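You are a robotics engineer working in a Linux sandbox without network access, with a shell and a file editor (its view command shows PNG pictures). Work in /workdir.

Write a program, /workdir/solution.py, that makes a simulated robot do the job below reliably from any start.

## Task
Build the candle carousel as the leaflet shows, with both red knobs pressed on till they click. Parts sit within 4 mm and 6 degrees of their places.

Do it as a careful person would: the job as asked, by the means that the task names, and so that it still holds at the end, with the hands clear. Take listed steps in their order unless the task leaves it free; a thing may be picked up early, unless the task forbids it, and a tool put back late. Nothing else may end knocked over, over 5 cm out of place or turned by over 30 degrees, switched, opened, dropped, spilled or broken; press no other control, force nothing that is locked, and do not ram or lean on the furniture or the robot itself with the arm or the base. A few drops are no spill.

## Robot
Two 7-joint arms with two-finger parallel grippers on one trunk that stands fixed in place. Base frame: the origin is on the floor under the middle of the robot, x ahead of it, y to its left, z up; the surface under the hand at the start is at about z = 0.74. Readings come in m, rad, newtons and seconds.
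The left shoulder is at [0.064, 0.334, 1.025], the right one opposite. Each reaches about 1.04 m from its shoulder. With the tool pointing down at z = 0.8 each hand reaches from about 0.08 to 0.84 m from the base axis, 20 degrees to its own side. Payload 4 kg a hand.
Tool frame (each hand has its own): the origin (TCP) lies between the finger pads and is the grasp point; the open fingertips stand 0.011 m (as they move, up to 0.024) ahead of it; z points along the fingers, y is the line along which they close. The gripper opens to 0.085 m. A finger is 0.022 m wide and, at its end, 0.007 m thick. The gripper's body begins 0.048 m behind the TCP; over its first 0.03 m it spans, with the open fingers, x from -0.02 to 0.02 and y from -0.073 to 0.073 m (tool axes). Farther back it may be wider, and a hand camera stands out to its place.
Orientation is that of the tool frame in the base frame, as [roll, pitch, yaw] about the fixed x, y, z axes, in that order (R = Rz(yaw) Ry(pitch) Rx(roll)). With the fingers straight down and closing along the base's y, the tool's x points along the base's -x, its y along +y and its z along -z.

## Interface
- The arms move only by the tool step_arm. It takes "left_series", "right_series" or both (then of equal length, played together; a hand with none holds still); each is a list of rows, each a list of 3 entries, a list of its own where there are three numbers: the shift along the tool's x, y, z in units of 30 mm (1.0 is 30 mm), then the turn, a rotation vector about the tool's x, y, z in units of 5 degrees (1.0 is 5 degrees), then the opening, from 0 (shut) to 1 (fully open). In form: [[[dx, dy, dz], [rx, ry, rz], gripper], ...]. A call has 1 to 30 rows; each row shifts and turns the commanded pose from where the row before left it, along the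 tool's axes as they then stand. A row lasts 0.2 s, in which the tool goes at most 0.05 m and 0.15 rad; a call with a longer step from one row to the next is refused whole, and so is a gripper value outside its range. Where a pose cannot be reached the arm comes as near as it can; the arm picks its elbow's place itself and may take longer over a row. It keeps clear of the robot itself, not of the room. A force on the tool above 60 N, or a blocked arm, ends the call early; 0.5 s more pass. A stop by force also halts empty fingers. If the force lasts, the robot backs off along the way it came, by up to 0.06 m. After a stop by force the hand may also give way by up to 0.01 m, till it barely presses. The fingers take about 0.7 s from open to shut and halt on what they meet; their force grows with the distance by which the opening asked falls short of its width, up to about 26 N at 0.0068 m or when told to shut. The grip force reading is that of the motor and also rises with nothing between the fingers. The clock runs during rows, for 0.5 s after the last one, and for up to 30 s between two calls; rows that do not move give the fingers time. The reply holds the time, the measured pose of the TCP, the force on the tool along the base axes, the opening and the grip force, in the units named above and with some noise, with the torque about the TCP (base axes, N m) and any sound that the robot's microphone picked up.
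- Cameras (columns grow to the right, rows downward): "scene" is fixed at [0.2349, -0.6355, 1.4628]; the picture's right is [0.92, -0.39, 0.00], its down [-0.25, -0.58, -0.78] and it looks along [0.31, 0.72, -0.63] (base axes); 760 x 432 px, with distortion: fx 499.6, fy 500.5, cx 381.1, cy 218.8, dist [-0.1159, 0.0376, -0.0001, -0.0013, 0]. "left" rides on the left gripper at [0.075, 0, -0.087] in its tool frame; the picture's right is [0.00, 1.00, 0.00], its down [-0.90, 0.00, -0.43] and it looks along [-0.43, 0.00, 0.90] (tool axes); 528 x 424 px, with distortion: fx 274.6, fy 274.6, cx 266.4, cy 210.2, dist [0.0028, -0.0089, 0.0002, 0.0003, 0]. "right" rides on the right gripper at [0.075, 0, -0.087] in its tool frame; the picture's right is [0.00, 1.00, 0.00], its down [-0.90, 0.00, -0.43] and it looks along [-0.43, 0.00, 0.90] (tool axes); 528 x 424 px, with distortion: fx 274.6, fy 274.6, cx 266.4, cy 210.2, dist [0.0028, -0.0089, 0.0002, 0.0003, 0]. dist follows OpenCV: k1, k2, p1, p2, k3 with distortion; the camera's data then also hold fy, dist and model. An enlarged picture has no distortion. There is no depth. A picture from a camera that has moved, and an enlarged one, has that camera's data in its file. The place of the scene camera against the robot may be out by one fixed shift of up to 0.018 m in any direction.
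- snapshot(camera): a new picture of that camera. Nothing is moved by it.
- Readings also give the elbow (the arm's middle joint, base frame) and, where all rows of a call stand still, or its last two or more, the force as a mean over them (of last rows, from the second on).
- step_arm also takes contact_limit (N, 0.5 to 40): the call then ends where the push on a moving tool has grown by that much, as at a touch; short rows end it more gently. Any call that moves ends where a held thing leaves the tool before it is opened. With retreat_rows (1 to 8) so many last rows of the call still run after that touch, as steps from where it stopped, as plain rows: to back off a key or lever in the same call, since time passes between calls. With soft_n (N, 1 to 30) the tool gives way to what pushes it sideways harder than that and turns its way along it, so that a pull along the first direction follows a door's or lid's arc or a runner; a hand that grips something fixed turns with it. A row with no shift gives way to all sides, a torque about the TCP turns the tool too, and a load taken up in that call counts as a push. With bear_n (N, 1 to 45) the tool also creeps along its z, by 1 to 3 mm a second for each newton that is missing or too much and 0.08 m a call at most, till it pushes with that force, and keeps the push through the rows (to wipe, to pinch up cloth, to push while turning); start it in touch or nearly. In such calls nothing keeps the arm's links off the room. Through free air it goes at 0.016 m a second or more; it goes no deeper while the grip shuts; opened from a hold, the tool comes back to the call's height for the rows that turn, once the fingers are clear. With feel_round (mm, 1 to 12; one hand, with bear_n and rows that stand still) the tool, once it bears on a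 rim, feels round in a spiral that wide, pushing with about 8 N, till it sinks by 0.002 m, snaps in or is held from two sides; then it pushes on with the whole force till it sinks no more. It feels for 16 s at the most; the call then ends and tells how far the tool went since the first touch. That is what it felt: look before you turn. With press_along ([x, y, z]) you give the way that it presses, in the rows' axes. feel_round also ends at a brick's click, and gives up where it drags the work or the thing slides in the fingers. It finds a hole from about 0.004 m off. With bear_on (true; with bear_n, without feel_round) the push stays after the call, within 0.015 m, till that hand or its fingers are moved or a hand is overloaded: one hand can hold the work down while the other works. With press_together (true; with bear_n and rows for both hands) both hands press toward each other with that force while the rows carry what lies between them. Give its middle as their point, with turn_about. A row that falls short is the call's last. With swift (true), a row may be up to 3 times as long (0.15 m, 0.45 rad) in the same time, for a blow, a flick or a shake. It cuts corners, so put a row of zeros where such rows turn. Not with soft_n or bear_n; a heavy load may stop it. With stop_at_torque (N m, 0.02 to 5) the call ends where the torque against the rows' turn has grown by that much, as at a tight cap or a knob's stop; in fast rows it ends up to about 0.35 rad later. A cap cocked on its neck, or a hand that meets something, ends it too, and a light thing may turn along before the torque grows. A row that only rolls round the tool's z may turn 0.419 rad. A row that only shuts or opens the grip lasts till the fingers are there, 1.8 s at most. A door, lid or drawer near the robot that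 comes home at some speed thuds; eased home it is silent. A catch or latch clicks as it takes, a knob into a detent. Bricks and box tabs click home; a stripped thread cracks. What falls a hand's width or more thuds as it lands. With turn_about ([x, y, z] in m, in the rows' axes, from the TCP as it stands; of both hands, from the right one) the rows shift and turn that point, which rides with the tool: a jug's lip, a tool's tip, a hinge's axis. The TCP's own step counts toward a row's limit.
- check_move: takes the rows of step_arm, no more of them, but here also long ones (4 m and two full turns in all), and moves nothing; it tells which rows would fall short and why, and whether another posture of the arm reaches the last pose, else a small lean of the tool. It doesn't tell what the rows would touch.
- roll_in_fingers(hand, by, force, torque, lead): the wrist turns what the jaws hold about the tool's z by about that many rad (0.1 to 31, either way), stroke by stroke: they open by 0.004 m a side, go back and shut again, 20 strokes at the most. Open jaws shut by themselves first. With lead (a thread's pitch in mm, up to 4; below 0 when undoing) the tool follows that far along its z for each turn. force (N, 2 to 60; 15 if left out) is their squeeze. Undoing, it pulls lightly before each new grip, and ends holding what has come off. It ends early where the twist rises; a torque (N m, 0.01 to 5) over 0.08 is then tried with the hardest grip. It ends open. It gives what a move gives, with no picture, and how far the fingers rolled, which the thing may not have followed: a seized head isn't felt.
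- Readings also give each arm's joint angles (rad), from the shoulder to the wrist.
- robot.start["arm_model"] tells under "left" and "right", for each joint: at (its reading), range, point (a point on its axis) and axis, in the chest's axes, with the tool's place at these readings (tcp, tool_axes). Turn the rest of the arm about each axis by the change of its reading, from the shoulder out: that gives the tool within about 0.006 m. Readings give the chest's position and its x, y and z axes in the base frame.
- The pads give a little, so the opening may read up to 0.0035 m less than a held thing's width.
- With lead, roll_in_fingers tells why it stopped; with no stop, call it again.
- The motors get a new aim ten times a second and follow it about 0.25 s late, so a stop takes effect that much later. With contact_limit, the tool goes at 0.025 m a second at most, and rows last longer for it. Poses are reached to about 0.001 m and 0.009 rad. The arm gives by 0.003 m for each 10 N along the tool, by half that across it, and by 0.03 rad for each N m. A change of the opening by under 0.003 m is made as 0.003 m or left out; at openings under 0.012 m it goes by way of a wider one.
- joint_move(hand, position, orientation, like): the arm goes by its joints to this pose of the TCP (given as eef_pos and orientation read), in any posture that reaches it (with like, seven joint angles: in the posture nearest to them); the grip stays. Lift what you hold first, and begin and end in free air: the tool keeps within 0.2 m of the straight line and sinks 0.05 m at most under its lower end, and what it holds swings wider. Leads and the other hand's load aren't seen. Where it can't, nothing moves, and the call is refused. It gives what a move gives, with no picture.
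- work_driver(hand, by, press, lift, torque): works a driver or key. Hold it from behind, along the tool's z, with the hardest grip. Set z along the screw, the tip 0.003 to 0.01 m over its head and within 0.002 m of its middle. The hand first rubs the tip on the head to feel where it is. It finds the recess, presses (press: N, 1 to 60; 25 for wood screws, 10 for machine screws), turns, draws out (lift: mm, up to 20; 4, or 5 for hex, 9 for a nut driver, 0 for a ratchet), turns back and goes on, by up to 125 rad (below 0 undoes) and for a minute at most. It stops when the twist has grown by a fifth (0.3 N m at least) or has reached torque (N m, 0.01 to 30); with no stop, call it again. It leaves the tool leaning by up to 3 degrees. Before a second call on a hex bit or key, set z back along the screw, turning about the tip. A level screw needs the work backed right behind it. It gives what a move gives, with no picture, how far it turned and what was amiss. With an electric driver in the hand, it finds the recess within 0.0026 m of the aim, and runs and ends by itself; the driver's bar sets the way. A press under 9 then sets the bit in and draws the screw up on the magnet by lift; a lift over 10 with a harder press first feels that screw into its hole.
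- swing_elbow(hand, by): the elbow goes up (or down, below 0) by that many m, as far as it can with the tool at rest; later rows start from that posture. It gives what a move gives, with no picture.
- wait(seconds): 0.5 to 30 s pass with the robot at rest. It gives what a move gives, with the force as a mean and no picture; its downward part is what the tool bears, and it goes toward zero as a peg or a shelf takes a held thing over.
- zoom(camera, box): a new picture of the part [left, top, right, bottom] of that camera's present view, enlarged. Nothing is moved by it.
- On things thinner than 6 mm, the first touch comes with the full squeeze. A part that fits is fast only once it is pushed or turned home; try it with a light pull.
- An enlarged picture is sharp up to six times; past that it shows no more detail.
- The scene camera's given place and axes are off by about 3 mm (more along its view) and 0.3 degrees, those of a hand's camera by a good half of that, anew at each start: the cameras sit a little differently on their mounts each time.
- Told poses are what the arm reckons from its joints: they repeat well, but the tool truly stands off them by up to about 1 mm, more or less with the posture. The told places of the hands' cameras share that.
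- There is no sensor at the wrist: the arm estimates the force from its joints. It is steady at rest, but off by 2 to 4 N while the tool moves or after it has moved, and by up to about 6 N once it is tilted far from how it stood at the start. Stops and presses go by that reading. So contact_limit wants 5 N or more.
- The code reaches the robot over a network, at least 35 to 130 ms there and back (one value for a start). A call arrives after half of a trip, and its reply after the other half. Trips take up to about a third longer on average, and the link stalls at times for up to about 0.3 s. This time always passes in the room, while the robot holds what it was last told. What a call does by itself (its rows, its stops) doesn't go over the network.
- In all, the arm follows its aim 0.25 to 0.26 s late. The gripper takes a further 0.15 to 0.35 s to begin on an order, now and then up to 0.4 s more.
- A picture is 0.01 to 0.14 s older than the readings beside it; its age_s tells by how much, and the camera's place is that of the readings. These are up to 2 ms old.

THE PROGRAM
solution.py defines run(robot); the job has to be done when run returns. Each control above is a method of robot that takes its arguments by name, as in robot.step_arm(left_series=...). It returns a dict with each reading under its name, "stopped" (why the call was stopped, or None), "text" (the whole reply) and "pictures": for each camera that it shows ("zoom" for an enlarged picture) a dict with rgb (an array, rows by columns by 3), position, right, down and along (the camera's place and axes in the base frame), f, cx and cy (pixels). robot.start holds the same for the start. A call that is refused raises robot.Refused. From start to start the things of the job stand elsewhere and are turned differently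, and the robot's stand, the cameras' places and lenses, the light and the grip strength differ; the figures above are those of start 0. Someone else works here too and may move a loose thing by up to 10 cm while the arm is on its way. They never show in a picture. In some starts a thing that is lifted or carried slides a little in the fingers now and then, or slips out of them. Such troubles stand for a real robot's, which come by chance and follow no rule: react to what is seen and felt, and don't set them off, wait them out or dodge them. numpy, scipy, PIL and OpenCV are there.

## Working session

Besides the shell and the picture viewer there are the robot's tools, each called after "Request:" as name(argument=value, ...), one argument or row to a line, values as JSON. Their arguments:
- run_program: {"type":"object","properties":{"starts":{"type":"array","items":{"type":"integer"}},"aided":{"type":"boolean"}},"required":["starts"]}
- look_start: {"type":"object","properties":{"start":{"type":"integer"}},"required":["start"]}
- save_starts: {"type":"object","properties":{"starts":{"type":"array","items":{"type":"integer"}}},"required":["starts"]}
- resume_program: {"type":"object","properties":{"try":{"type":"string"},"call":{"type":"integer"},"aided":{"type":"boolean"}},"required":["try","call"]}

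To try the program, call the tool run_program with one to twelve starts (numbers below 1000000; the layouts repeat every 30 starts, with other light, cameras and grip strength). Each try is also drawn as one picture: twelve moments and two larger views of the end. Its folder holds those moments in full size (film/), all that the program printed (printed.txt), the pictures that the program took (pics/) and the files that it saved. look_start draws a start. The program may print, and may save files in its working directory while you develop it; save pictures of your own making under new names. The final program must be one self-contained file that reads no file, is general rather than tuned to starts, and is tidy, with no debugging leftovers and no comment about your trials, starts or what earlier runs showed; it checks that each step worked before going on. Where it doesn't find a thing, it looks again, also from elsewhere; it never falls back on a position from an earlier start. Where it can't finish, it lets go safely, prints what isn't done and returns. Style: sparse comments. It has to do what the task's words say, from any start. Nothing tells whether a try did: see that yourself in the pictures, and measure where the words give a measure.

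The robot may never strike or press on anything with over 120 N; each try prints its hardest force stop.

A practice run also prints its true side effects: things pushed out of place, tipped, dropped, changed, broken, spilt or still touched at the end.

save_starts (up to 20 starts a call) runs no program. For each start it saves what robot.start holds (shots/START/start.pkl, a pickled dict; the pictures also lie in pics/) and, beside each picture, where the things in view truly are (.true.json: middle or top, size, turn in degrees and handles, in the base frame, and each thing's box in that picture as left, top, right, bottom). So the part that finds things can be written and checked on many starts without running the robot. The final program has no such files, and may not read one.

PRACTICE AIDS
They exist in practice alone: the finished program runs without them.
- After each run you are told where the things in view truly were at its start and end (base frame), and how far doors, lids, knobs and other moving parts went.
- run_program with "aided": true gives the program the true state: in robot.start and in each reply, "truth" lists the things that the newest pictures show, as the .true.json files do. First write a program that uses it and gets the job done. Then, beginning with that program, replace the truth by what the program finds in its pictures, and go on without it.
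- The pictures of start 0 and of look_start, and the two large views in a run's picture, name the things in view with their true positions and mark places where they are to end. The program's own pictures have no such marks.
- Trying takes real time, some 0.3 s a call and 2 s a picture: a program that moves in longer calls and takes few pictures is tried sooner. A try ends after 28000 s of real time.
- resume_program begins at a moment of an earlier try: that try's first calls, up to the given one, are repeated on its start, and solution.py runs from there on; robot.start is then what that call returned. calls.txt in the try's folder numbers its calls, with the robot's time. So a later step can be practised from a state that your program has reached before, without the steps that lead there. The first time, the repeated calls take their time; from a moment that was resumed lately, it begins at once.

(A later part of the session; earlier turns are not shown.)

```bash
cd /workdir && ls && wc -l src/* dev/hooks.py && cat mk.sh lg.sh && cat /tmp/ed.py; cat src/a_geom.py src/b_arm.py
```

```text
__pycache__
dev
lg.sh
mk.sh
mont.py
pics
runs
shots
show_starts.py
solution.py
src
start0
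  124 src/a_geom.py
  208 src/b_arm.py
  185 src/c_models.py
  232 src/d_vision.py
  181 src/e_find.py
  147 src/f_plan.py
  524 src/g_build.py
  110 dev/hooks.py
 1711 total
#!/bin/bash
cd /workdir
if [ "$1" = final ]; then cat src/*.py > solution.py; else cat src/*.py dev/hooks.py > solution.py; fi
python3 -m py_compile solution.py && python3 -m pyflakes solution.py 2>/dev/null | grep -v redefinition | head
#!/bin/bash
# lg.sh RUN [from-call] [to-call]
grep -v "joints allow" runs/$1/log.txt | grep -v "| stops so far: [0-9]*$" | grep -v "survey " | sed 's/np.float64(\([0-9.]*\))/\1/g; s/| carrier truth.*//; s/  */ /g' | awk -v a=${2:-0} -v b=${3:-99999} '{n=substr($2,2)+0; if ($2 !~ /^#/ || (n>=a && n<=b)) print}' | cut -c1-${W:-210}
def sub(f,a,b):
    f='/workdir/'+f
    s=open(f).read(); assert s.count(a)==1,(f,a,s.count(a)); open(f,'w').write(s.replace(a,b))
A='src/a_geom.py'; B='src/b_arm.py'; C='src/c_models.py'; D='src/d_vision.py'; E='src/e_find.py'; F='src/f_plan.py'; G='src/g_build.py'; H='dev/hooks.py'
"""Builds the candle carousel: turntable, figures, tealights, pillars, bridge, knobs, fan."""
import math
import re
from functools import cached_property

import cv2
import numpy as np
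from scipy.optimize import least_squares
from scipy.spatial import cKDTree
from scipy.spatial.transform import Rotation
from scipy.special import expit

MM = 0.001
DEG = math.pi / 180
TABLE = 0.74
LEAFLETS_X, LEAFLETS_TOP = 0.765, 1.01
UP = np.array([0.0, 0.0, 1.0])


class Trouble(Exception):
    """A step did not work; it may be tried again."""


class Lost(Trouble):
    """Something is not where it was thought to be."""


# ---------------------------------------------------------------- geometry

def rot(v):
    return cv2.Rodrigues(np.asarray(v, float))[0]


def rotvec(R):
    return Rotation.from_matrix(R).as_rotvec()


def rot_y(a):
    c, s = math.cos(a), math.sin(a)
    return np.array([[c, 0, s], [0, 1, 0], [-s, 0, c]])


def rot_z(a):
    c, s = math.cos(a), math.sin(a)
    return np.array([[c, -s, 0], [s, c, 0], [0, 0, 1]])


def frame(p=(0, 0, 0), R=None):
    T = np.eye(4)
    T[:3, 3] = p
    if R is not None:
        T[:3, :3] = R
    return T


def inverse(T):
    return frame(-T[:3, :3].T @ T[:3, 3], T[:3, :3].T)


def apply(T, P):
    return np.asarray(P, float) @ T[:3, :3].T + T[:3, 3]


def shifted(T, d):
    return frame(T[:3, 3] + d, T[:3, :3])


def turned(T, R, about):
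    return frame(about + R @ (T[:3, 3] - about), R @ T[:3, :3])


def norm(v):
    return float(np.linalg.norm(v))


def unit(v):
    return v / np.maximum(np.linalg.norm(v, axis=-1, keepdims=True), 1e-12)


def wrap(a, period=2 * math.pi):
    return (a + period / 2) % period - period / 2


def heading(v):
    return math.atan2(v[1], v[0])


def level(a):
    return np.array([math.cos(a), math.sin(a), 0.0])


def angle(a, b):
    return math.acos(np.clip(unit(a) @ unit(b), -1, 1))


def swing(a, b):
    """The least rotation that takes direction a to b."""
    axis = np.cross(a, b)
    return rot(unit(axis if norm(axis) > 1e-9 else np.cross(a, [0.6, 0.8, 0.0])) * angle(a, b))


def pointing(azimuth, tilt):
    """Tool axes with the hand camera behind the fingers as seen along azimuth, fingers leaning that way by tilt."""
    return rot_z(azimuth) @ rot_y(-tilt) @ np.diag([-1.0, 1.0, -1.0])


def between(A, B, t):
    R = A[:3, :3] @ rot(rotvec(A[:3, :3].T @ B[:3, :3]) * t)
    return frame(A[:3, 3] + t * (B[:3, 3] - A[:3, 3]), R)


def gap(A, B):
    return norm(A[:3, 3] - B[:3, 3]), norm(rotvec(A[:3, :3].T @ B[:3, :3]))


def path_through(poses, step, turn):
    out = []
    for A, B in zip(poses, poses[1:]):
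        d, a = gap(A, B)
        n = max(1, math.ceil(max(d / step, a / turn)))
        out += [between(A, B, (i + 1) / n) for i in range(n)]
    return out


# ---------------------------------------------------------------- arms

UPPER_ARM, FOREARM, WRIST = 0.421, 0.314, 0.31
SIDE = {"left": 1, "right": -1}
JOINT_SIGNS = {"left": np.array([-1, 1, 1, 1, 1, 1, 1]), "right": np.array([1, 1, -1, 1, -1, 1, -1])}
JOINT_LOW = np.array([-2.5, -0.05, -3.05, 0.15, -2.5, 0.0, -3.05])
JOINT_HIGH = np.array([2.5, 2.2, 3.05, 2.53, 2.5, 2.04, 3.05])
FULL_OPENING = 0.085
CAMERA_MOUNT = frame([0.075, 0, -0.087], np.array([[0, -0.903, -0.43], [1, 0, 0], [0, -0.43, 0.903]]))


def fingertip(opening):
    return -0.033 + math.sqrt(0.057 ** 2 - (opening / 2 - 0.0063) ** 2)


def hand_boxes(opening):
    """Rows of (low corner, high corner) in the tool frame; the first six are the fingers."""
    w, t = opening / 2 / MM, fingertip(opening) / MM
    boxes = []
    for x, inner, outer, back, front in ((11, w, w + 7, t - 7, t), (11, w, w + 14, t - 39, t - 6),
                                         (18, w - 2, w + 31, -50, t - 39)):
        boxes += [[-x, inner, back, x, outer, front], [-x, -outer, back, x, -inner, front]]
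    boxes += [[-20, -73, -103, 20, 73, -48], [-39, -24, -330, 39, 24, -101], [-28, -39, -330, 28, 39, -101],
              [35, -15, -128, 100, 15, -83], [30, -52, -172, 80, 52, -137], [-58, -22, -123, -28, 22, -84]]
    return np.array(boxes).reshape(-1, 2, 3) * MM


def box_distance(boxes, P):
    """Signed distance of each point (columns) to each box (rows)."""
    d = np.maximum(boxes[:, None, 0] - P, P - boxes[:, None, 1])
    return np.sqrt((np.maximum(d, 0) ** 2).sum(-1)) + np.minimum(d.max(-1), 0)


def boxes_hide(boxes, P, eye):
    t = (boxes[:, :, None] - P) / (eye - P + 1e-12)
    near, far = t.min(1).max(-1), t.max(1).min(-1)
    return ((near < far) & (far > 0) & (near < 1)).any(0)


def box_corners(boxes):
    pick = np.array([[i, j, k] for i in (0, 1) for j in (0, 1) for k in (0, 1)])
    return boxes[:, pick, np.arange(3)].reshape(-1, 3)


class Arm:
    def __init__(self, robot, name):
        self.robot, self.name = robot, name
        self.shoulder = np.array([0.06, 0.33 * SIDE[name], 1.025])
        self.camera_error, self.offset = np.eye(4), np.zeros(3)
        self.opening = FULL_OPENING
        self.held = self.hold = self.table_colour = None
        self.clicked = False
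        self.read(robot.start)
        self.commanded = self.pose

    def read(self, reply):
        name = self.name
        axes = Rotation.from_euler("xyz", reply[name + "_orientation"]).as_matrix()
        self.pose = frame(self.offset + reply[name + "_eef_pos"], axes)
        self.width = reply[name + "_width"]
        self.force = np.array(reply[name + "_force"], float)
        self.joints = np.array(reply[name + "_joint angles"], float)
        for sound in re.findall(r"snap|click|pop", " ".join(re.findall(r"heard:.*", reply["text"]))):
            self.clicked = sound != "pop"
        if self.held and self.width < GRIPS[self.held.shape].width / 2:
            self.held = None
        if self.held:
            self.held.pose = self.pose @ self.hold

    def adjust(self, offset):
        self.pose, self.commanded = (shifted(T, offset - self.offset) for T in (self.pose, self.commanded))
        self.offset = offset

    def posture(self, T):
        """Joint angles for a pose with the elbow up, or None where it is out of reach."""
        w = T[:3, 3] - WRIST * T[:3, 2] - self.shoulder
        d = norm(w)
        if not 0.25 < d < UPPER_ARM + FOREARM:
            return None
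        bend = math.acos((d * d - UPPER_ARM ** 2 - FOREARM ** 2) / (2 * UPPER_ARM * FOREARM))
        pitch = math.acos(w[2] / d) - math.acos((UPPER_ARM ** 2 - FOREARM ** 2 + d * d) / (2 * d * UPPER_ARM))
        M = (rot_z(heading(w)) @ rot_y(pitch + bend)).T @ T[:3, :3]
        wrist = [math.atan2(M[1, 2], M[0, 2]), math.acos(min(1, max(-1, M[2, 2]))), math.atan2(-M[2, 1], M[2, 0])]
        return np.array([heading(w), pitch, 0, bend] + wrist) * JOINT_SIGNS[self.name]

    def slack(self, T):
        """How far the joints stay from their limits at a pose (rad), and the wrist's roll there."""
        q = self.posture(T)
        if q is None:
            return -1.0, 0.0
        return float(min((q - JOINT_LOW).min(), (JOINT_HIGH - q).min())), float(q[6])

    def within_reach(self, T):
        """The pose, or the nearest one toward or away from the shoulder that the arm reaches easily."""
        out = level(heading(T[:3, 3] - self.shoulder))
        tries = (shifted(T, side * d * out) for d in np.arange(0, 0.2, 0.015) for side in (-1, 1))
        return next((S for S in tries if self.slack(S)[0] > 0.12), T)

    def sweep(self, A, B):
        """Poses from A to B along which the wrist rolls evenly, so that it never meets its stop."""
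        first, last = self.slack(A)[1], self.slack(B)[1]
        lean = rotvec(swing(A[:3, 2], B[:3, 2]))
        count = math.ceil(max(gap(A, B)[0] / 0.02, norm(lean) / 0.12, abs(last - first) / 0.12, 1))
        poses = []
        for t in np.arange(1, count) / count:
            T = frame(A[:3, 3] + t * (B[:3, 3] - A[:3, 3]), rot(lean * t) @ A[:3, :3])
            poses.append(self.rolled(T, first + t * (last - first) - self.slack(T)[1]))
        return poses + [B]

    def rolled(self, T, by):
        return T @ frame(R=rot_z(by * SIDE[self.name]))

    def rows(self, poses):
        """Rows for step_arm, in the steps of 0.1 mm and 1 mrad that the robot keeps, and the pose after each."""
        T, rows, reached = self.commanded, [], []
        for goal in poses:
            d = np.round(T[:3, :3].T @ (goal[:3, 3] - T[:3, 3]), 4)
            w = np.round(rotvec(T[:3, :3].T @ goal[:3, :3]), 3)
            rows.append([(d / 0.03).tolist(), (w / (5 * DEG)).tolist(), self.opening / FULL_OPENING])
            T = T @ frame(d, rot(w))
            reached.append(T)
        return rows, reached

    def play(self, poses, free=True, **options):
        """Runs through the poses, a row each; returns why it was stopped, if it was."""
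        for first in range(0, len(poses), 30):
            rows, reached = self.rows(poses[first:first + 30])
            reply = self.robot.step_arm(**{self.name + "_series": rows}, **options)
            self.read(reply)
            self.commanded = reached[-1]
            if reply["stopped"] or (free and gap(self.commanded, self.pose)[0] > 0.02):
                self.commanded = self.pose
                if reply["stopped"]:
                    return reply["stopped"]
        if free:
            self.commanded = between(self.commanded, self.pose, 0.25)
        return None

    def glide(self, poses, step=0.04, turn=0.13, rest=1, **options):
        """Moves through the poses, easing in and out."""
        poses = [self.commanded] + list(poses)
        lengths = [max(d / step, a / turn, 1e-6) for d, a in map(gap, poses, poses[1:])]
        marks = np.concatenate([[0], np.cumsum(lengths)])
        n = math.ceil(marks[-1]) + (2 if marks[-1] > 0.5 else 0)
        pace = np.minimum(1, np.minimum(np.arange(n) + 0.7, n - np.arange(n) - 0.3) / 2.5)
        path = []
        for s in np.cumsum(pace) / pace.sum() * marks[-1]:
            i = min(np.searchsorted(marks, s, "right") - 1, len(lengths) - 1)
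            path.append(between(poses[i], poses[i + 1], (s - marks[i]) / lengths[i]))
        return self.play(path + [path[-1]] * rest, **options)

    def move(self, poses, **options):
        """Glides through free air."""
        load = self.held
        stopped = self.glide(poses, **options)
        if load and not self.held:
            raise Lost(f"the {load.shape.name} has slipped out of the fingers")
        if stopped:
            raise Lost(f"the {self.name} hand was stopped: {stopped}")

    def creep(self, T, limit, step=0.002):
        """Moves slowly to a pose; returns whether something was in the way."""
        path = path_through([self.commanded, T], step, 0.03)
        return self.play(path, free=False, contact_limit=limit) is not None

    def press(self, most=42, travel=4 * MM):
        """Pushes straight down, harder and harder, till there is a click or the hand has sunk by travel."""
        start, aim, unloaded = self.pose, self.commanded, self.force[2]
        for _ in range(24):
            drift = (self.pose - start)[:3, 3]
            if self.clicked or self.force[2] - unloaded > most or drift[2] < -travel:
                break
            T = shifted(self.commanded, -0.6 * drift * [1, 1, 0] - 2 * MM * UP)
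            T[:3, :3] = rot(0.6 * rotvec(start[:3, :3] @ self.pose[:3, :3].T)) @ T[:3, :3]
            if self.play([between(self.commanded, T, 0.5), T], free=False):
                break
        self.play(path_through([self.commanded, shifted(aim, (self.pose - start)[2, 3] * UP)], 3 * MM, 1), free=False)

    def jaws(self, opening):
        self.opening = min(opening, FULL_OPENING)
        self.play([self.commanded], free=False)

    def raise_elbow(self):
        self.read(self.robot.swing_elbow(hand=self.name, by=0.3))
        self.commanded = self.pose

    def viewpoint(self, target, distance, azimuth, tilt):
        """The tool pose that centres a point in the hand camera."""
        R = pointing(azimuth, tilt)
        return frame(target - R @ apply(CAMERA_MOUNT, [0, 0, distance]), R)

    def tile(self, low, high):
        """An enlarged picture of a part of the view, given in shares of its width and height."""
        size = np.array(self.robot.start["pictures"][self.name]["rgb"].shape[1::-1])
        box = [int(round(v)) for v in (*(low * size), *(high * size))]
        return View(self.robot.zoom(camera=self.name, box=box)["pictures"]["zoom"], self)

    def picture(self, points):
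        """An enlarged picture that takes in the points."""
        lens = self.robot.start["pictures"][self.name]
        P = apply(inverse(self.pose @ CAMERA_MOUNT), points)
        uv = lens["f"] * P[:, :2] / np.maximum(P[:, 2:], 0.02) + [lens["cx"], lens["cy"]]
        uv = np.clip(uv / lens["rgb"].shape[1::-1], 0, 1)
        half = max(np.ptp(uv, axis=0).max(), 1 / 6) / 2
        middle = np.clip((uv.min(0) + uv.max(0)) / 2, half, 1 - half)
        return self.tile(middle - half, middle + half)
```

```bash
cd /workdir && cat src/c_models.py src/d_vision.py
```

```text
# ---------------------------------------------------------------- shapes of the parts

RED, GREEN, WOOD, WHITE, DARK, ANY, ORANGE, BARE = range(8)


class Shape:
    """A part as turned pieces and prisms, in mm about the middle of its underside."""

    def __init__(self, name, middle):
        self.name, self.middle = name, middle * MM
        self.bands = np.zeros((0, 6))
        self.solids = []
        self.edges = np.zeros((0, 14))
        self.skin = np.zeros((0, 7))

    @property
    def colours(self):
        return [colour for colour in range(ANY) if colour in self.skin[:, 6]]

    def add_edges(self, P, tangent, before, after, convex, sharp, keep=None):
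        rows = np.column_stack(np.broadcast_arrays(*P.T, *np.transpose(tangent), *np.transpose(before),
                                                   *np.transpose(after), convex, sharp))
        self.edges = np.vstack([self.edges, rows if keep is None else rows[keep(P / MM)]])

    def add_skin(self, P, normal, colour):
        self.skin = np.vstack([self.skin, np.column_stack(np.broadcast_arrays(*P.T, *np.transpose(normal), colour))])

    @staticmethod
    def spokes(radius, spacing):
        n = max(8, int(2 * math.pi * radius / spacing))
        a = np.arange(n) * 2 * math.pi / n
        return np.column_stack([np.cos(a), np.sin(a), 0 * a])

    def turn(self, profile, at=(0, 0), keep=None, spacing=4 * MM):
        """profile: (radius, height, colour of the band that follows) from below, round the outside, to the top."""
        centre = np.array([*at, 0]) * MM
        rz = np.array([p[:2] for p in profile]) * MM
        step = np.diff(rz, axis=0)
        normals = unit(step[:, ::-1] * [1, -1])
        colours = []
        for i, (a, b, n) in enumerate(zip(rz, rz[1:], normals)):
            colours.append(profile[i][2] if len(profile[i]) > 2 else colours[-1])
            self.bands = np.vstack([self.bands, [*centre[:2], *a, *b]])
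            count = math.ceil(norm(b - a) / spacing)
            for r, z in a + np.outer((np.arange(count) + 0.5) / count, b - a):
                out = self.spokes(r, spacing)
                self.add_skin(centre + r * out + z * UP, n[0] * out + n[1] * UP, colours[-1])
            if i and a[0] > 0:
                m, out = normals[i - 1], self.spokes(a[0], min(2 * MM + a[0] / 50, a[0] / 6))
                sharp = m @ n < math.cos(40 * DEG) or colours[-1] != colours[-2]
                self.add_edges(centre + a[0] * out + a[1] * UP, np.cross(UP, out), m[0] * out + m[1] * UP,
                               n[0] * out + n[1] * UP, m[0] * n[1] - m[1] * n[0] > 0, sharp, keep)
        return self

    def hole(self, x, y, z, radius, facing=1):
        out = self.spokes(radius, radius / 7)
        P = (np.array([x, y, z]) + radius * out) * MM
        self.add_edges(P, np.cross(UP, out), facing * UP, facing * UP, False, True)
        return self

    def plate(self, corners, thickness, colour, place=np.eye(4), keep=None):
        """A convex plate; its corners run anticlockwise in the x-y plane of place."""
        corners = apply(place, np.column_stack([corners, np.zeros(len(corners))]) * MM)
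        up, thickness = place[:3, 2], thickness * MM
        runs = np.roll(corners, -1, axis=0) - corners
        sides = unit(np.cross(runs, up))
        limits = (sides * corners).sum(1)
        self.solids.append((np.vstack([sides, up, -up]), np.append(limits, [up @ corners[0] + thickness, -up @ corners[0]])))
        grid = apply(place, np.mgrid[-120:121:5, -120:121:5, 0:1].reshape(3, -1).T * MM)
        for face, lift in ((-up, 0), (up, thickness)):
            self.add_skin(grid[(grid @ sides.T < limits - MM).all(1)] + lift * up, face, colour)
            for corner, run, side in zip(corners, runs, sides):
                count = math.ceil(norm(run) / (2 * MM))
                P = corner + lift * up + np.outer((np.arange(count) + 0.5) / count, run)
                self.add_edges(P, unit(run), face, side, True, True, keep)
                self.add_skin(P[::2], side, ANY)
        return self

    def outline(self, eye):
        """Points and directions of the edges that face an eye, and the points lifted off the surface."""
        P, tangent, before, after = (self.edges[:, i:i + 3] for i in (0, 3, 6, 9))
        a, b = ((eye - P) * before).sum(1) > 0, ((eye - P) * after).sum(1) > 0
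        shown = np.where(a & b, self.edges[:, 13], (a != b) * self.edges[:, 12]) > 0
        found = [(P[shown], tangent[shown], unit(before + after + 0.01 * unit(eye - P))[shown])]
        for x, y, r0, z0, r1, z1 in self.bands:
            length, rho = math.hypot(r1 - r0, z1 - z0), math.hypot(eye[0] - x, eye[1] - y)
            nr, nz = (z1 - z0) / length, (r0 - r1) / length
            offset = nr * r0 + nz * (z0 - eye[2])
            if nr > 0 and abs(offset) < nr * rho:
                count = math.ceil(length / (1.5 * MM))
                t = (np.arange(count)[:, None] + 0.5) / count
                for side in (-1, 1):
                    out = level(heading(eye - [x, y, 0]) + side * math.acos(offset / (nr * rho)))
                    start, run = np.array([x, y, z0]) + r0 * out, (r1 - r0) * out + (z1 - z0) * UP
                    found.append((start + t * run, np.tile(run / length, (count, 1)), np.tile(nr * out + nz * UP, (count, 1))))
        P, tangent, normal = map(np.vstack, zip(*found))
        return P, tangent, P + 0.3 * MM * normal

    def hides(self, P, eye):
        """Which points the shape hides from an eye."""
        x, y, r0, z0, r1, z1 = self.bands.T[:, :, None]
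        rise = np.where(abs(z1 - z0) < 1e-6, 1e-5, z1 - z0)
        d, slope = eye - P, (r1 - r0) / rise
        px, py, r = P[:, 0] - x, P[:, 1] - y, r0 + slope * (P[:, 2] - z0)
        a = d[:, 0] ** 2 + d[:, 1] ** 2 - (slope * d[:, 2]) ** 2
        b = px * d[:, 0] + py * d[:, 1] - r * slope * d[:, 2]
        with np.errstate(invalid="ignore", divide="ignore"):
            root = np.sqrt(b * b - a * (px * px + py * py - r * r))
            t = (np.array([root, -root]) - b) / a
            along = (P[:, 2] + t * d[:, 2] - z0) / rise
            hidden = ((t > 0) & (t < 1) & (along >= 0) & (along <= 1)).any((0, 1))
            for normals, limits in self.solids:
                speed = d @ normals.T
                t = (limits - P @ normals.T) / speed
                hidden |= np.where(speed < 0, t, 0).max(1, initial=0) < np.where(speed > 0, t, 1).min(1, initial=1)
        return hidden


class Thing:
    def __init__(self, shape, pose):
        self.shape, self.pose = shape, pose

    def moved(self, D):
        return Thing(self.shape, D @ self.pose)

    def at(self, height):
        return apply(self.pose, height * UP)

    @property
    def middle(self):
        return self.at(self.shape.middle)

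    @property
    def points(self):
        return apply(self.pose, self.shape.skin[:, :3])

    def hides(self, P, eye):
        T = inverse(self.pose)
        return self.shape.hides(apply(T, P), apply(T, eye))


def rectangle(length, width):
    return np.array([[-1, -1], [1, -1], [1, 1], [-1, 1]]) * [length / 2, width / 2]


def arc(radius, middle, first, last, count):
    return [(math.sqrt(radius ** 2 - (z - middle) ** 2), z) for z in np.linspace(first, last, count)]


BASE_TOP, POST_X, RING_X, RING_Y = 0.020, 0.075, 0.052, -0.062
DISC_TOP, POCKET_Y, POCKET_DEPTH = 0.028, 0.030, 0.0065
SHOULDER, SPINDLE_TOP, SOCKET, NOSE = 0.133, 0.184, 0.013, 0.040
BRIDGE_TOP, BLOCK_TOP, HUB_DEPTH = 0.010, 0.022, 0.017

BASE = Shape("base", 20).turn([(0, 0, WOOD), (104, 0), (106, 2), (106, 20), (0, 20)], spacing=6 * MM)
BASE.hole(0, 0, 20, 3.15).hole(0, 0, 20, 8)
TURNTABLE = Shape("turntable", 28).turn([(0, 0, ANY), (2, 0), (3, 2), (3, 13), (11, 13), (11, 18, WOOD), (48, 18), (48, 28),
                                     (3, 28), (3, 180), (0.8, 184), (0, 184)])
BRIDGE = Shape("bridge", 8).plate(rectangle(150, 22), 10, WOOD, keep=lambda P: abs(abs(P[:, 0]) - 40) < 28)
BRIDGE.turn([(0, 0, WOOD), (16, 0), (16, 10), (0, 10)], keep=lambda P: abs(P[:, 1]) > 11).hole(0, 0, 10, 3.5)
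for _side in (-1, 1):
    BASE.turn([(22.7, 20, ANY), (22.7, 26), (21.1, 26), (19.4, 23.5), (19.4, 20)], at=(52 * _side, -62)).hole(75 * _side, 0, 20, 5.15)
    TURNTABLE.hole(0, 30 * _side, 28, 10.5)
    BRIDGE.turn([(0, 0, WOOD), (13, 0), (13, 10), (0, 10)], at=(75 * _side, 0),
                keep=lambda P: (abs(P[:, 1]) > 11) | (abs(P[:, 0]) > 75)).hole(75 * _side, 0, 10, 4.3)
_FOOT = [(0, 0, ANY), (9, 0), (10, 1)]
TREE = Shape("tree", 22).turn(_FOOT + [(10, 9, GREEN), (14.5, 9), (8, 27), (12, 27), (5.5, 43), (8.5, 43), (0.5, 62), (0, 62)],
                          spacing=3 * MM)
SNOWMAN = Shape("snowman", 19).turn(
    _FOOT + [(10, 9), (9, 9, WHITE)] + arc(13.5, 19, 11.5, 27.5, 7) + [(7.8, 30, RED), (9, 30), (9, 33), (7.6, 33, WHITE)]
    + arc(9.7, 39, 35, 43.5, 5) + [(7, 45.5, DARK), (10.5, 45.5), (10.5, 47), (7, 47), (7, 58), (0, 58)], spacing=3 * MM)
TEALIGHT = Shape("tealight", 16).turn([(0, 0, ANY), (19, 0), (19, 16, WHITE), (0, 16)])
PILLAR = Shape("pillar", 75).turn([(0, 0, WOOD), (3.5, 0), (5, 2), (5, 13), (9.5, 13), (9.5, 25), (6.5, 29), (9, 35), (6.6, 41),
                               (8, 58), (8, 90), (6.6, 105), (9, 111), (6.5, 117), (9.5, 121), (9.5, 133), (4, 133),
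                               (4, 150), (2.4, 153), (0, 153)])
KNOB = Shape("knob", 11).turn([(0, 0, RED), (8.5, 0), (10.3, 2.5), (11, 6), (11, 13), (10.2, 16), (8.2, 19), (4.8, 21.3), (0, 22.3)],
                          spacing=2.5 * MM).hole(0, 0, 0, 5.3, facing=-1)
FAN = Shape("fan", 42).turn([(0, 0, ANY), (14.9, 0), (14.9, 30, WOOD), (8.9, 32, RED), (8.9, 46), (6, 50), (0, 50)], spacing=3 * MM)
for _blade in range(8):
    FAN.plate([(12, -4.1), (76, -19.6), (83, -13.8), (85, 0), (83, 13.8), (76, 19.6), (12, 4.1)], 2, WOOD,
              frame(24.5 * MM * UP, rot_z(_blade * math.pi / 4) @ rot([25.5 * DEG, 0, 0])) @ frame(-2 * MM * UP),
              keep=lambda P: np.hypot(P[:, 0], P[:, 1]) > 17)
BLOCK = Shape("block", 22).plate(rectangle(230, 60), 22, WOOD)


# ---------------------------------------------------------------- measuring in pictures

UNITS = np.array([MM, MM, MM, DEG, DEG, DEG])


class View:
    def __init__(self, picture, arm):
        self.arm, self.tool = arm, arm.pose
        self.rgb = picture["rgb"]
        self.f, self.centre = picture["f"], np.array([picture["cx"], picture["cy"]])
        axes = Rotation.from_matrix(np.column_stack([picture[k] for k in ("right", "down", "along")])).as_matrix()
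        self.told = frame(picture["position"], axes)
        self.hand = hand_boxes(arm.width)[:7] + np.array([[-1.5], [1.5]]) * MM
        self.tones = (self.rgb.astype(np.float32) / 255) ** 2.2
        self.blurred, self.grains = {}, {}

    @property
    def camera(self):
        return shifted(self.told @ self.arm.camera_error, self.arm.offset)

    def project(self, P):
        """Pixels of points, and the size of a pixel there."""
        Q = apply(inverse(self.camera), P)
        size = np.maximum(Q[..., 2], 0.01) / self.f
        return Q[..., :2] / size[..., None] + self.centre, size

    def rays(self, uv):
        d = (np.asarray(uv, float) - self.centre) / self.f
        return np.concatenate([d, np.ones_like(d[..., :1])], -1) @ self.camera[:3, :3].T

    def at_height(self, uv, z):
        eye, d = self.camera[:3, 3], self.rays(uv)
        return eye + d * ((z - eye[2]) / d[..., 2])[..., None]

    def sees(self, P, things=()):
        """Which points are in the picture and hidden neither by the hand nor by the things."""
        uv, eye = self.project(P)[0], self.camera[:3, 3]
        seen = ((uv > 2) & (uv < np.array(self.rgb.shape[1::-1]) - 3)).all(1)
        tool = inverse(self.tool)
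        seen[seen] = ~boxes_hide(self.hand, apply(tool, P[seen]), apply(tool, eye))
        for thing in things:
            if seen.any():
                seen[seen] = ~thing.hides(P[seen], eye)
        return seen

    def edges_of(self, things, others):
        """Visible edge points of things and their normals in the picture."""
        found = []
        for thing in things:
            P, tangent, lifted = thing.shape.outline(apply(inverse(thing.pose), self.camera[:3, 3]))
            found.append([apply(thing.pose, Q) for Q in (P, P + 1e-4 * tangent, lifted)])
        P, ahead, lifted = map(np.vstack, zip(*found))
        seen = self.sees(lifted, [*things, *others])
        run = self.project(ahead[seen])[0] - self.project(P[seen])[0]
        return P[seen], unit(run[:, ::-1] * [1, -1])

    def pixels(self, P):
        uv = np.rint(self.project(P)[0]).astype(int)
        return uv[..., 1].clip(0, self.rgb.shape[0] - 1), uv[..., 0].clip(0, self.rgb.shape[1] - 1)

    def sample(self, picture, P):
        return picture[self.pixels(P)]

    @cached_property
    def logs(self):
        """Logarithms of red to green, of green, and of blue to green."""
        logs = np.log(cv2.GaussianBlur(self.rgb.astype(np.float32), (0, 0), 0.7) + 8)
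        return logs - logs[..., 1:2] * np.float32([1, 0, 1])

    @cached_property
    def colours(self):
        """How much each pixel is of each colour, judged against the table near it."""
        tones = self.logs - self.arm.table_colour
        table = expit((0.12 - abs(tones[..., 0]) - abs(tones[..., 2])) / 0.02) * (abs(tones[..., 1]) < 0.5)
        coarse = cv2.resize(np.dstack([tones * table[..., None], table]), None, fx=0.125, fy=0.125, interpolation=cv2.INTER_AREA)
        near = cv2.resize(cv2.GaussianBlur(coarse, (0, 0), self.f / 70), self.rgb.shape[1::-1])
        r, light, b = np.moveaxis(tones - near[..., :3] / (near[..., 3:] + 0.03), -1, 0)
        warmth = r - b
        pale = expit((self.rgb.max(-1) - np.float32(222)) / 6) * expit((light + warmth - 0.2) / 0.04) * expit((0.3 - r - b) / 0.05)
        wood = expit((warmth - 0.27) / 0.04) * expit((-b - 0.1) / 0.03) * expit((r - 0.03) / 0.04) * expit((0.5 - r - b) / 0.08)
        plain = expit((0.4 - warmth) / 0.04) * expit((r + 0.1) / 0.03)
        maps = {RED: expit((r + b - 0.35) / 0.08),
                GREEN: expit((-r - 0.12) / 0.04) * expit((-b - 0.15) / 0.05),
                WOOD: np.maximum(wood, 0.8 * pale),
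                WHITE: plain * expit((light + 1.5 * warmth - 0.17) / 0.05) * expit((light + 0.25) / 0.1),
                DARK: plain * expit((warmth - 0.04) / 0.025) * expit((-light - 0.2) / 0.1),
                ANY: 0 * r,
                ORANGE: expit((warmth - 0.7) / 0.08) * expit((0.45 - r - b) / 0.08),
                BARE: table}
        return np.dstack([maps[colour] for colour in range(8)])

    @cached_property
    def clear(self):
        """Which pixels lie inside the picture and off the hand."""
        mask = np.zeros(self.rgb.shape[:2], np.uint8)
        mask[1:-1, 1:-1] = 1
        for corners in box_corners(self.hand).reshape(-1, 8, 3):
            self.blot(mask, apply(self.tool, corners), 0)
        return mask

    def blot(self, mask, P, value):
        cv2.fillConvexPoly(mask, cv2.convexHull(np.rint(self.project(P)[0]).clip(-9999, 9999).astype(np.int32)), value)

    def grain(self, blur):
        """The direction of the edge at each pixel as the cosine and sine of twice its angle, shorter where it is faint."""
        blur = 2 ** (round(2 * math.log2(np.clip(blur, 0.7, 8))) / 2)
        if blur not in self.grains:
            smooth = cv2.GaussianBlur(np.sqrt(self.rgb.astype(np.float32) / 255), (0, 0), blur)
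            du, dv = (cv2.Sobel(smooth, -1, k, 1 - k, scale=blur / 3) for k in (1, 0))
            uu, uv, vv = ((a * b).sum(-1) for a, b in ((du, du), (du, dv), (dv, dv)))
            self.grains[blur] = np.dstack([uu - vv, 2 * uv]) * (self.clear / (uu + vv + 0.08 ** 2))[..., None]
        return self.grains[blur]

    def contrast(self, uv, normal, offsets, blur):
        """Strength of an edge, 0 to 1, and its raw slope, at offsets across each point."""
        blur = round(blur, 1)
        if blur not in self.blurred:
            self.blurred[blur] = cv2.GaussianBlur(self.tones, (0, 0), blur)
        step = max(1.0, blur)
        tangent = normal[:, ::-1] * [1, -1]
        at = uv[:, None] + offsets[:, None] * normal[:, None]

        def tone(shift):
            grid = (at + shift[:, None]).astype(np.float32)
            return cv2.remap(self.blurred[blur], grid, None, cv2.INTER_LINEAR, borderMode=cv2.BORDER_REPLICATE)
        a, b = (sum(tone(step * (side * normal + k * tangent)) for k in (-1.5, 0, 1.5)) / 3 for side in (-1, 1))
        contrast = (((a + 0.004) ** 0.22 - (b + 0.004) ** 0.22) ** 2).sum(-1)
        return contrast / (contrast + 0.05 ** 2), np.linalg.norm(a - b, axis=-1)

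    def match(self, P, normal, spread):
        """For each edge point the offset (m) to the likeliest edge within about spread, and its strength."""
        uv, size = self.project(P)
        window = max(spread / np.median(size), 1.0)
        blur = float(np.clip(window / 4, 0.7, 2.0))
        step = max(0.5, window / 8)
        offsets = np.arange(-math.ceil(2.5 * window / step), math.ceil(2.5 * window / step) + 1) * step
        strength, slope = self.contrast(uv, normal, offsets, blur)
        left, mid, right = slope[:, :-2], slope[:, 1:-1], slope[:, 2:]
        merit = strength[:, 1:-1] * ((mid >= left) & (mid > right))
        best = (merit * np.exp(-0.5 * (offsets[1:-1] / window) ** 2)).argmax(1)
        left, mid, right, merit = (a[np.arange(len(P)), best] for a in (left, mid, right, merit))
        fraction = np.clip(0.5 * (left - right) / np.minimum(left - 2 * mid + right, -1e-6), -0.5, 0.5)
        return (offsets[best + 1] + fraction * step) * size, merit


def motion(F, twist):
    """The motion that shifts and turns the frame F along and about its own axes."""
    return F @ frame(twist[:3], rot(twist[3:])) @ inverse(F)


def guess(things, views, give, F, others):
    """The motion, among many within about give, that lays a group's outline best on the edges in the views."""
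    give, random = np.array(give) * UNITS, np.random.default_rng(0)
    outlines = []
    for view in views:
        P, normal = view.edges_of(things, others)
        if len(P) >= 8:
            pick = random.permutation(len(P))[:100]
            x, y = normal[pick].T
            outlines.append((view, apply(inverse(F), P[pick]), np.column_stack([x * x - y * y, 2 * x * y]), np.median(view.project(P)[1])))
    twists = np.zeros((1, 6))
    for scale in (1, 0.4, 0.16, 0.07) if outlines else ():
        twists = np.vstack([twists, np.resize(twists, (480, 6)) + scale * give * random.normal(size=(480, 6))])
        turns = Rotation.from_rotvec(twists[:, 3:]).as_matrix()
        merit = -0.008 * ((twists / give) ** 2).sum(1)
        for view, P, bearing, pixel in outlines:
            moved = apply(F, P @ turns.transpose(0, 2, 1) + twists[:, None, :3])
            along = (view.sample(view.grain(0.25 * scale * give[:3].max() / pixel), moved) * bearing).sum(-1)
            merit += np.maximum(along, 0).sum(1) / sum(len(outline[1]) for outline in outlines)
        twists = twists[np.argsort(-merit)[:12]]
    return motion(F, twists[0])


def fit(things, views, give, F=None, others=(), spread=2 * MM):
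    """Fits a rigid group to the edges in the views. give: how far (mm, degrees) it may be off along and about F's axes.

    Returns the motion that brings it there and the share of its outline that the pictures bear out."""
    F = things[0].pose if F is None else F
    give = np.array(give) * UNITS
    twist, support = np.zeros(6), 0.0
    for spread in np.geomspace(spread, 0.2 * MM, 8):
        A, b = np.diag(give ** -2.0), -twist / give ** 2
        borne, total = 0.0, 0
        group = [thing.moved(motion(F, twist)) for thing in things]
        for view in views:
            P, normal = view.edges_of(group, others)
            if len(P) < 8:
                continue
            offset, merit = view.match(P, normal, spread)
            size = view.project(P)[1]
            pixel, camera = float(np.median(size)), view.camera
            N = normal @ camera[:3, :2].T
            N = N - camera[:3, 2] * ((N * (P - camera[:3, 3])).sum(1) / (size * view.f))[:, None]
            J = np.hstack([N @ F[:3, :3], np.cross(P - F[:3, 3] - F[:3, :3] @ twist[:3], N) @ F[:3, :3]])
            weight = merit / (1 + (offset / max(spread, pixel)) ** 2)
            weight *= min(1, 40 / len(P)) / (max(0.15 * MM, 0.5 * pixel) ** 2 + (spread / 3) ** 2)
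            A, b = A + J.T @ (J * weight[:, None]), b + J.T @ (weight * offset)
            borne += ((merit > 0.25) & (abs(offset) < max(0.45 * MM, 1.2 * pixel))).sum()
            total += len(P)
        twist, support = twist + np.linalg.solve(A, b), borne / max(total, 1)
    return motion(F, twist), support


def calibrate(arm, views, base, others=()):
    """Finds from views of the base how the camera sits on its mount and how far the arm misjudges its place."""
    marks = np.array([level(a) * 0.09 + BASE_TOP * UP for a in np.arange(4) * math.pi / 2])
    seen = []
    for view in views:
        found = base
        for spread in (4 * MM, MM):
            D, support = fit([found], [view], (6, 6, 4, 1, 1, 3), others=others, spread=spread)
            found = found.moved(D)
        if support > 0.65:
            seen.append((view.told, apply(inverse(view.camera) @ found.pose, marks)))
    if len(seen) < 4:
        raise Trouble("the base is not seen well enough to check the camera")

    flat = frame([*base.pose[:2, 3], TABLE], rot_z(heading(base.pose[:3, 0])))

    def unpack(x):
        return frame(x[:3] * MM, rot(x[3:6] * MM)), flat @ frame(x[6:9] * MM, rot(x[9:] * MM))

    def residual(x):
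        error, T = unpack(x)
        misses = [(apply(told @ error, P) - apply(T, marks)).ravel() / (0.6 * MM) for told, P in seen]
        return np.concatenate(misses + [x[:3] / 1.5, x[3:6] / 3, x[8:11] / [1.0, 2, 2]])
    result = least_squares(residual, np.zeros(12), loss="soft_l1")
    if np.sqrt(np.mean(result.fun ** 2)) > 1.5:
        raise Trouble("the views of the base do not agree")
    arm.camera_error, T = unpack(result.x)
    arm.adjust(flat[:3, 3] - T[:3, 3])
    return frame(flat[:3, 3], rot_z(heading(T[:3, 0])))
```

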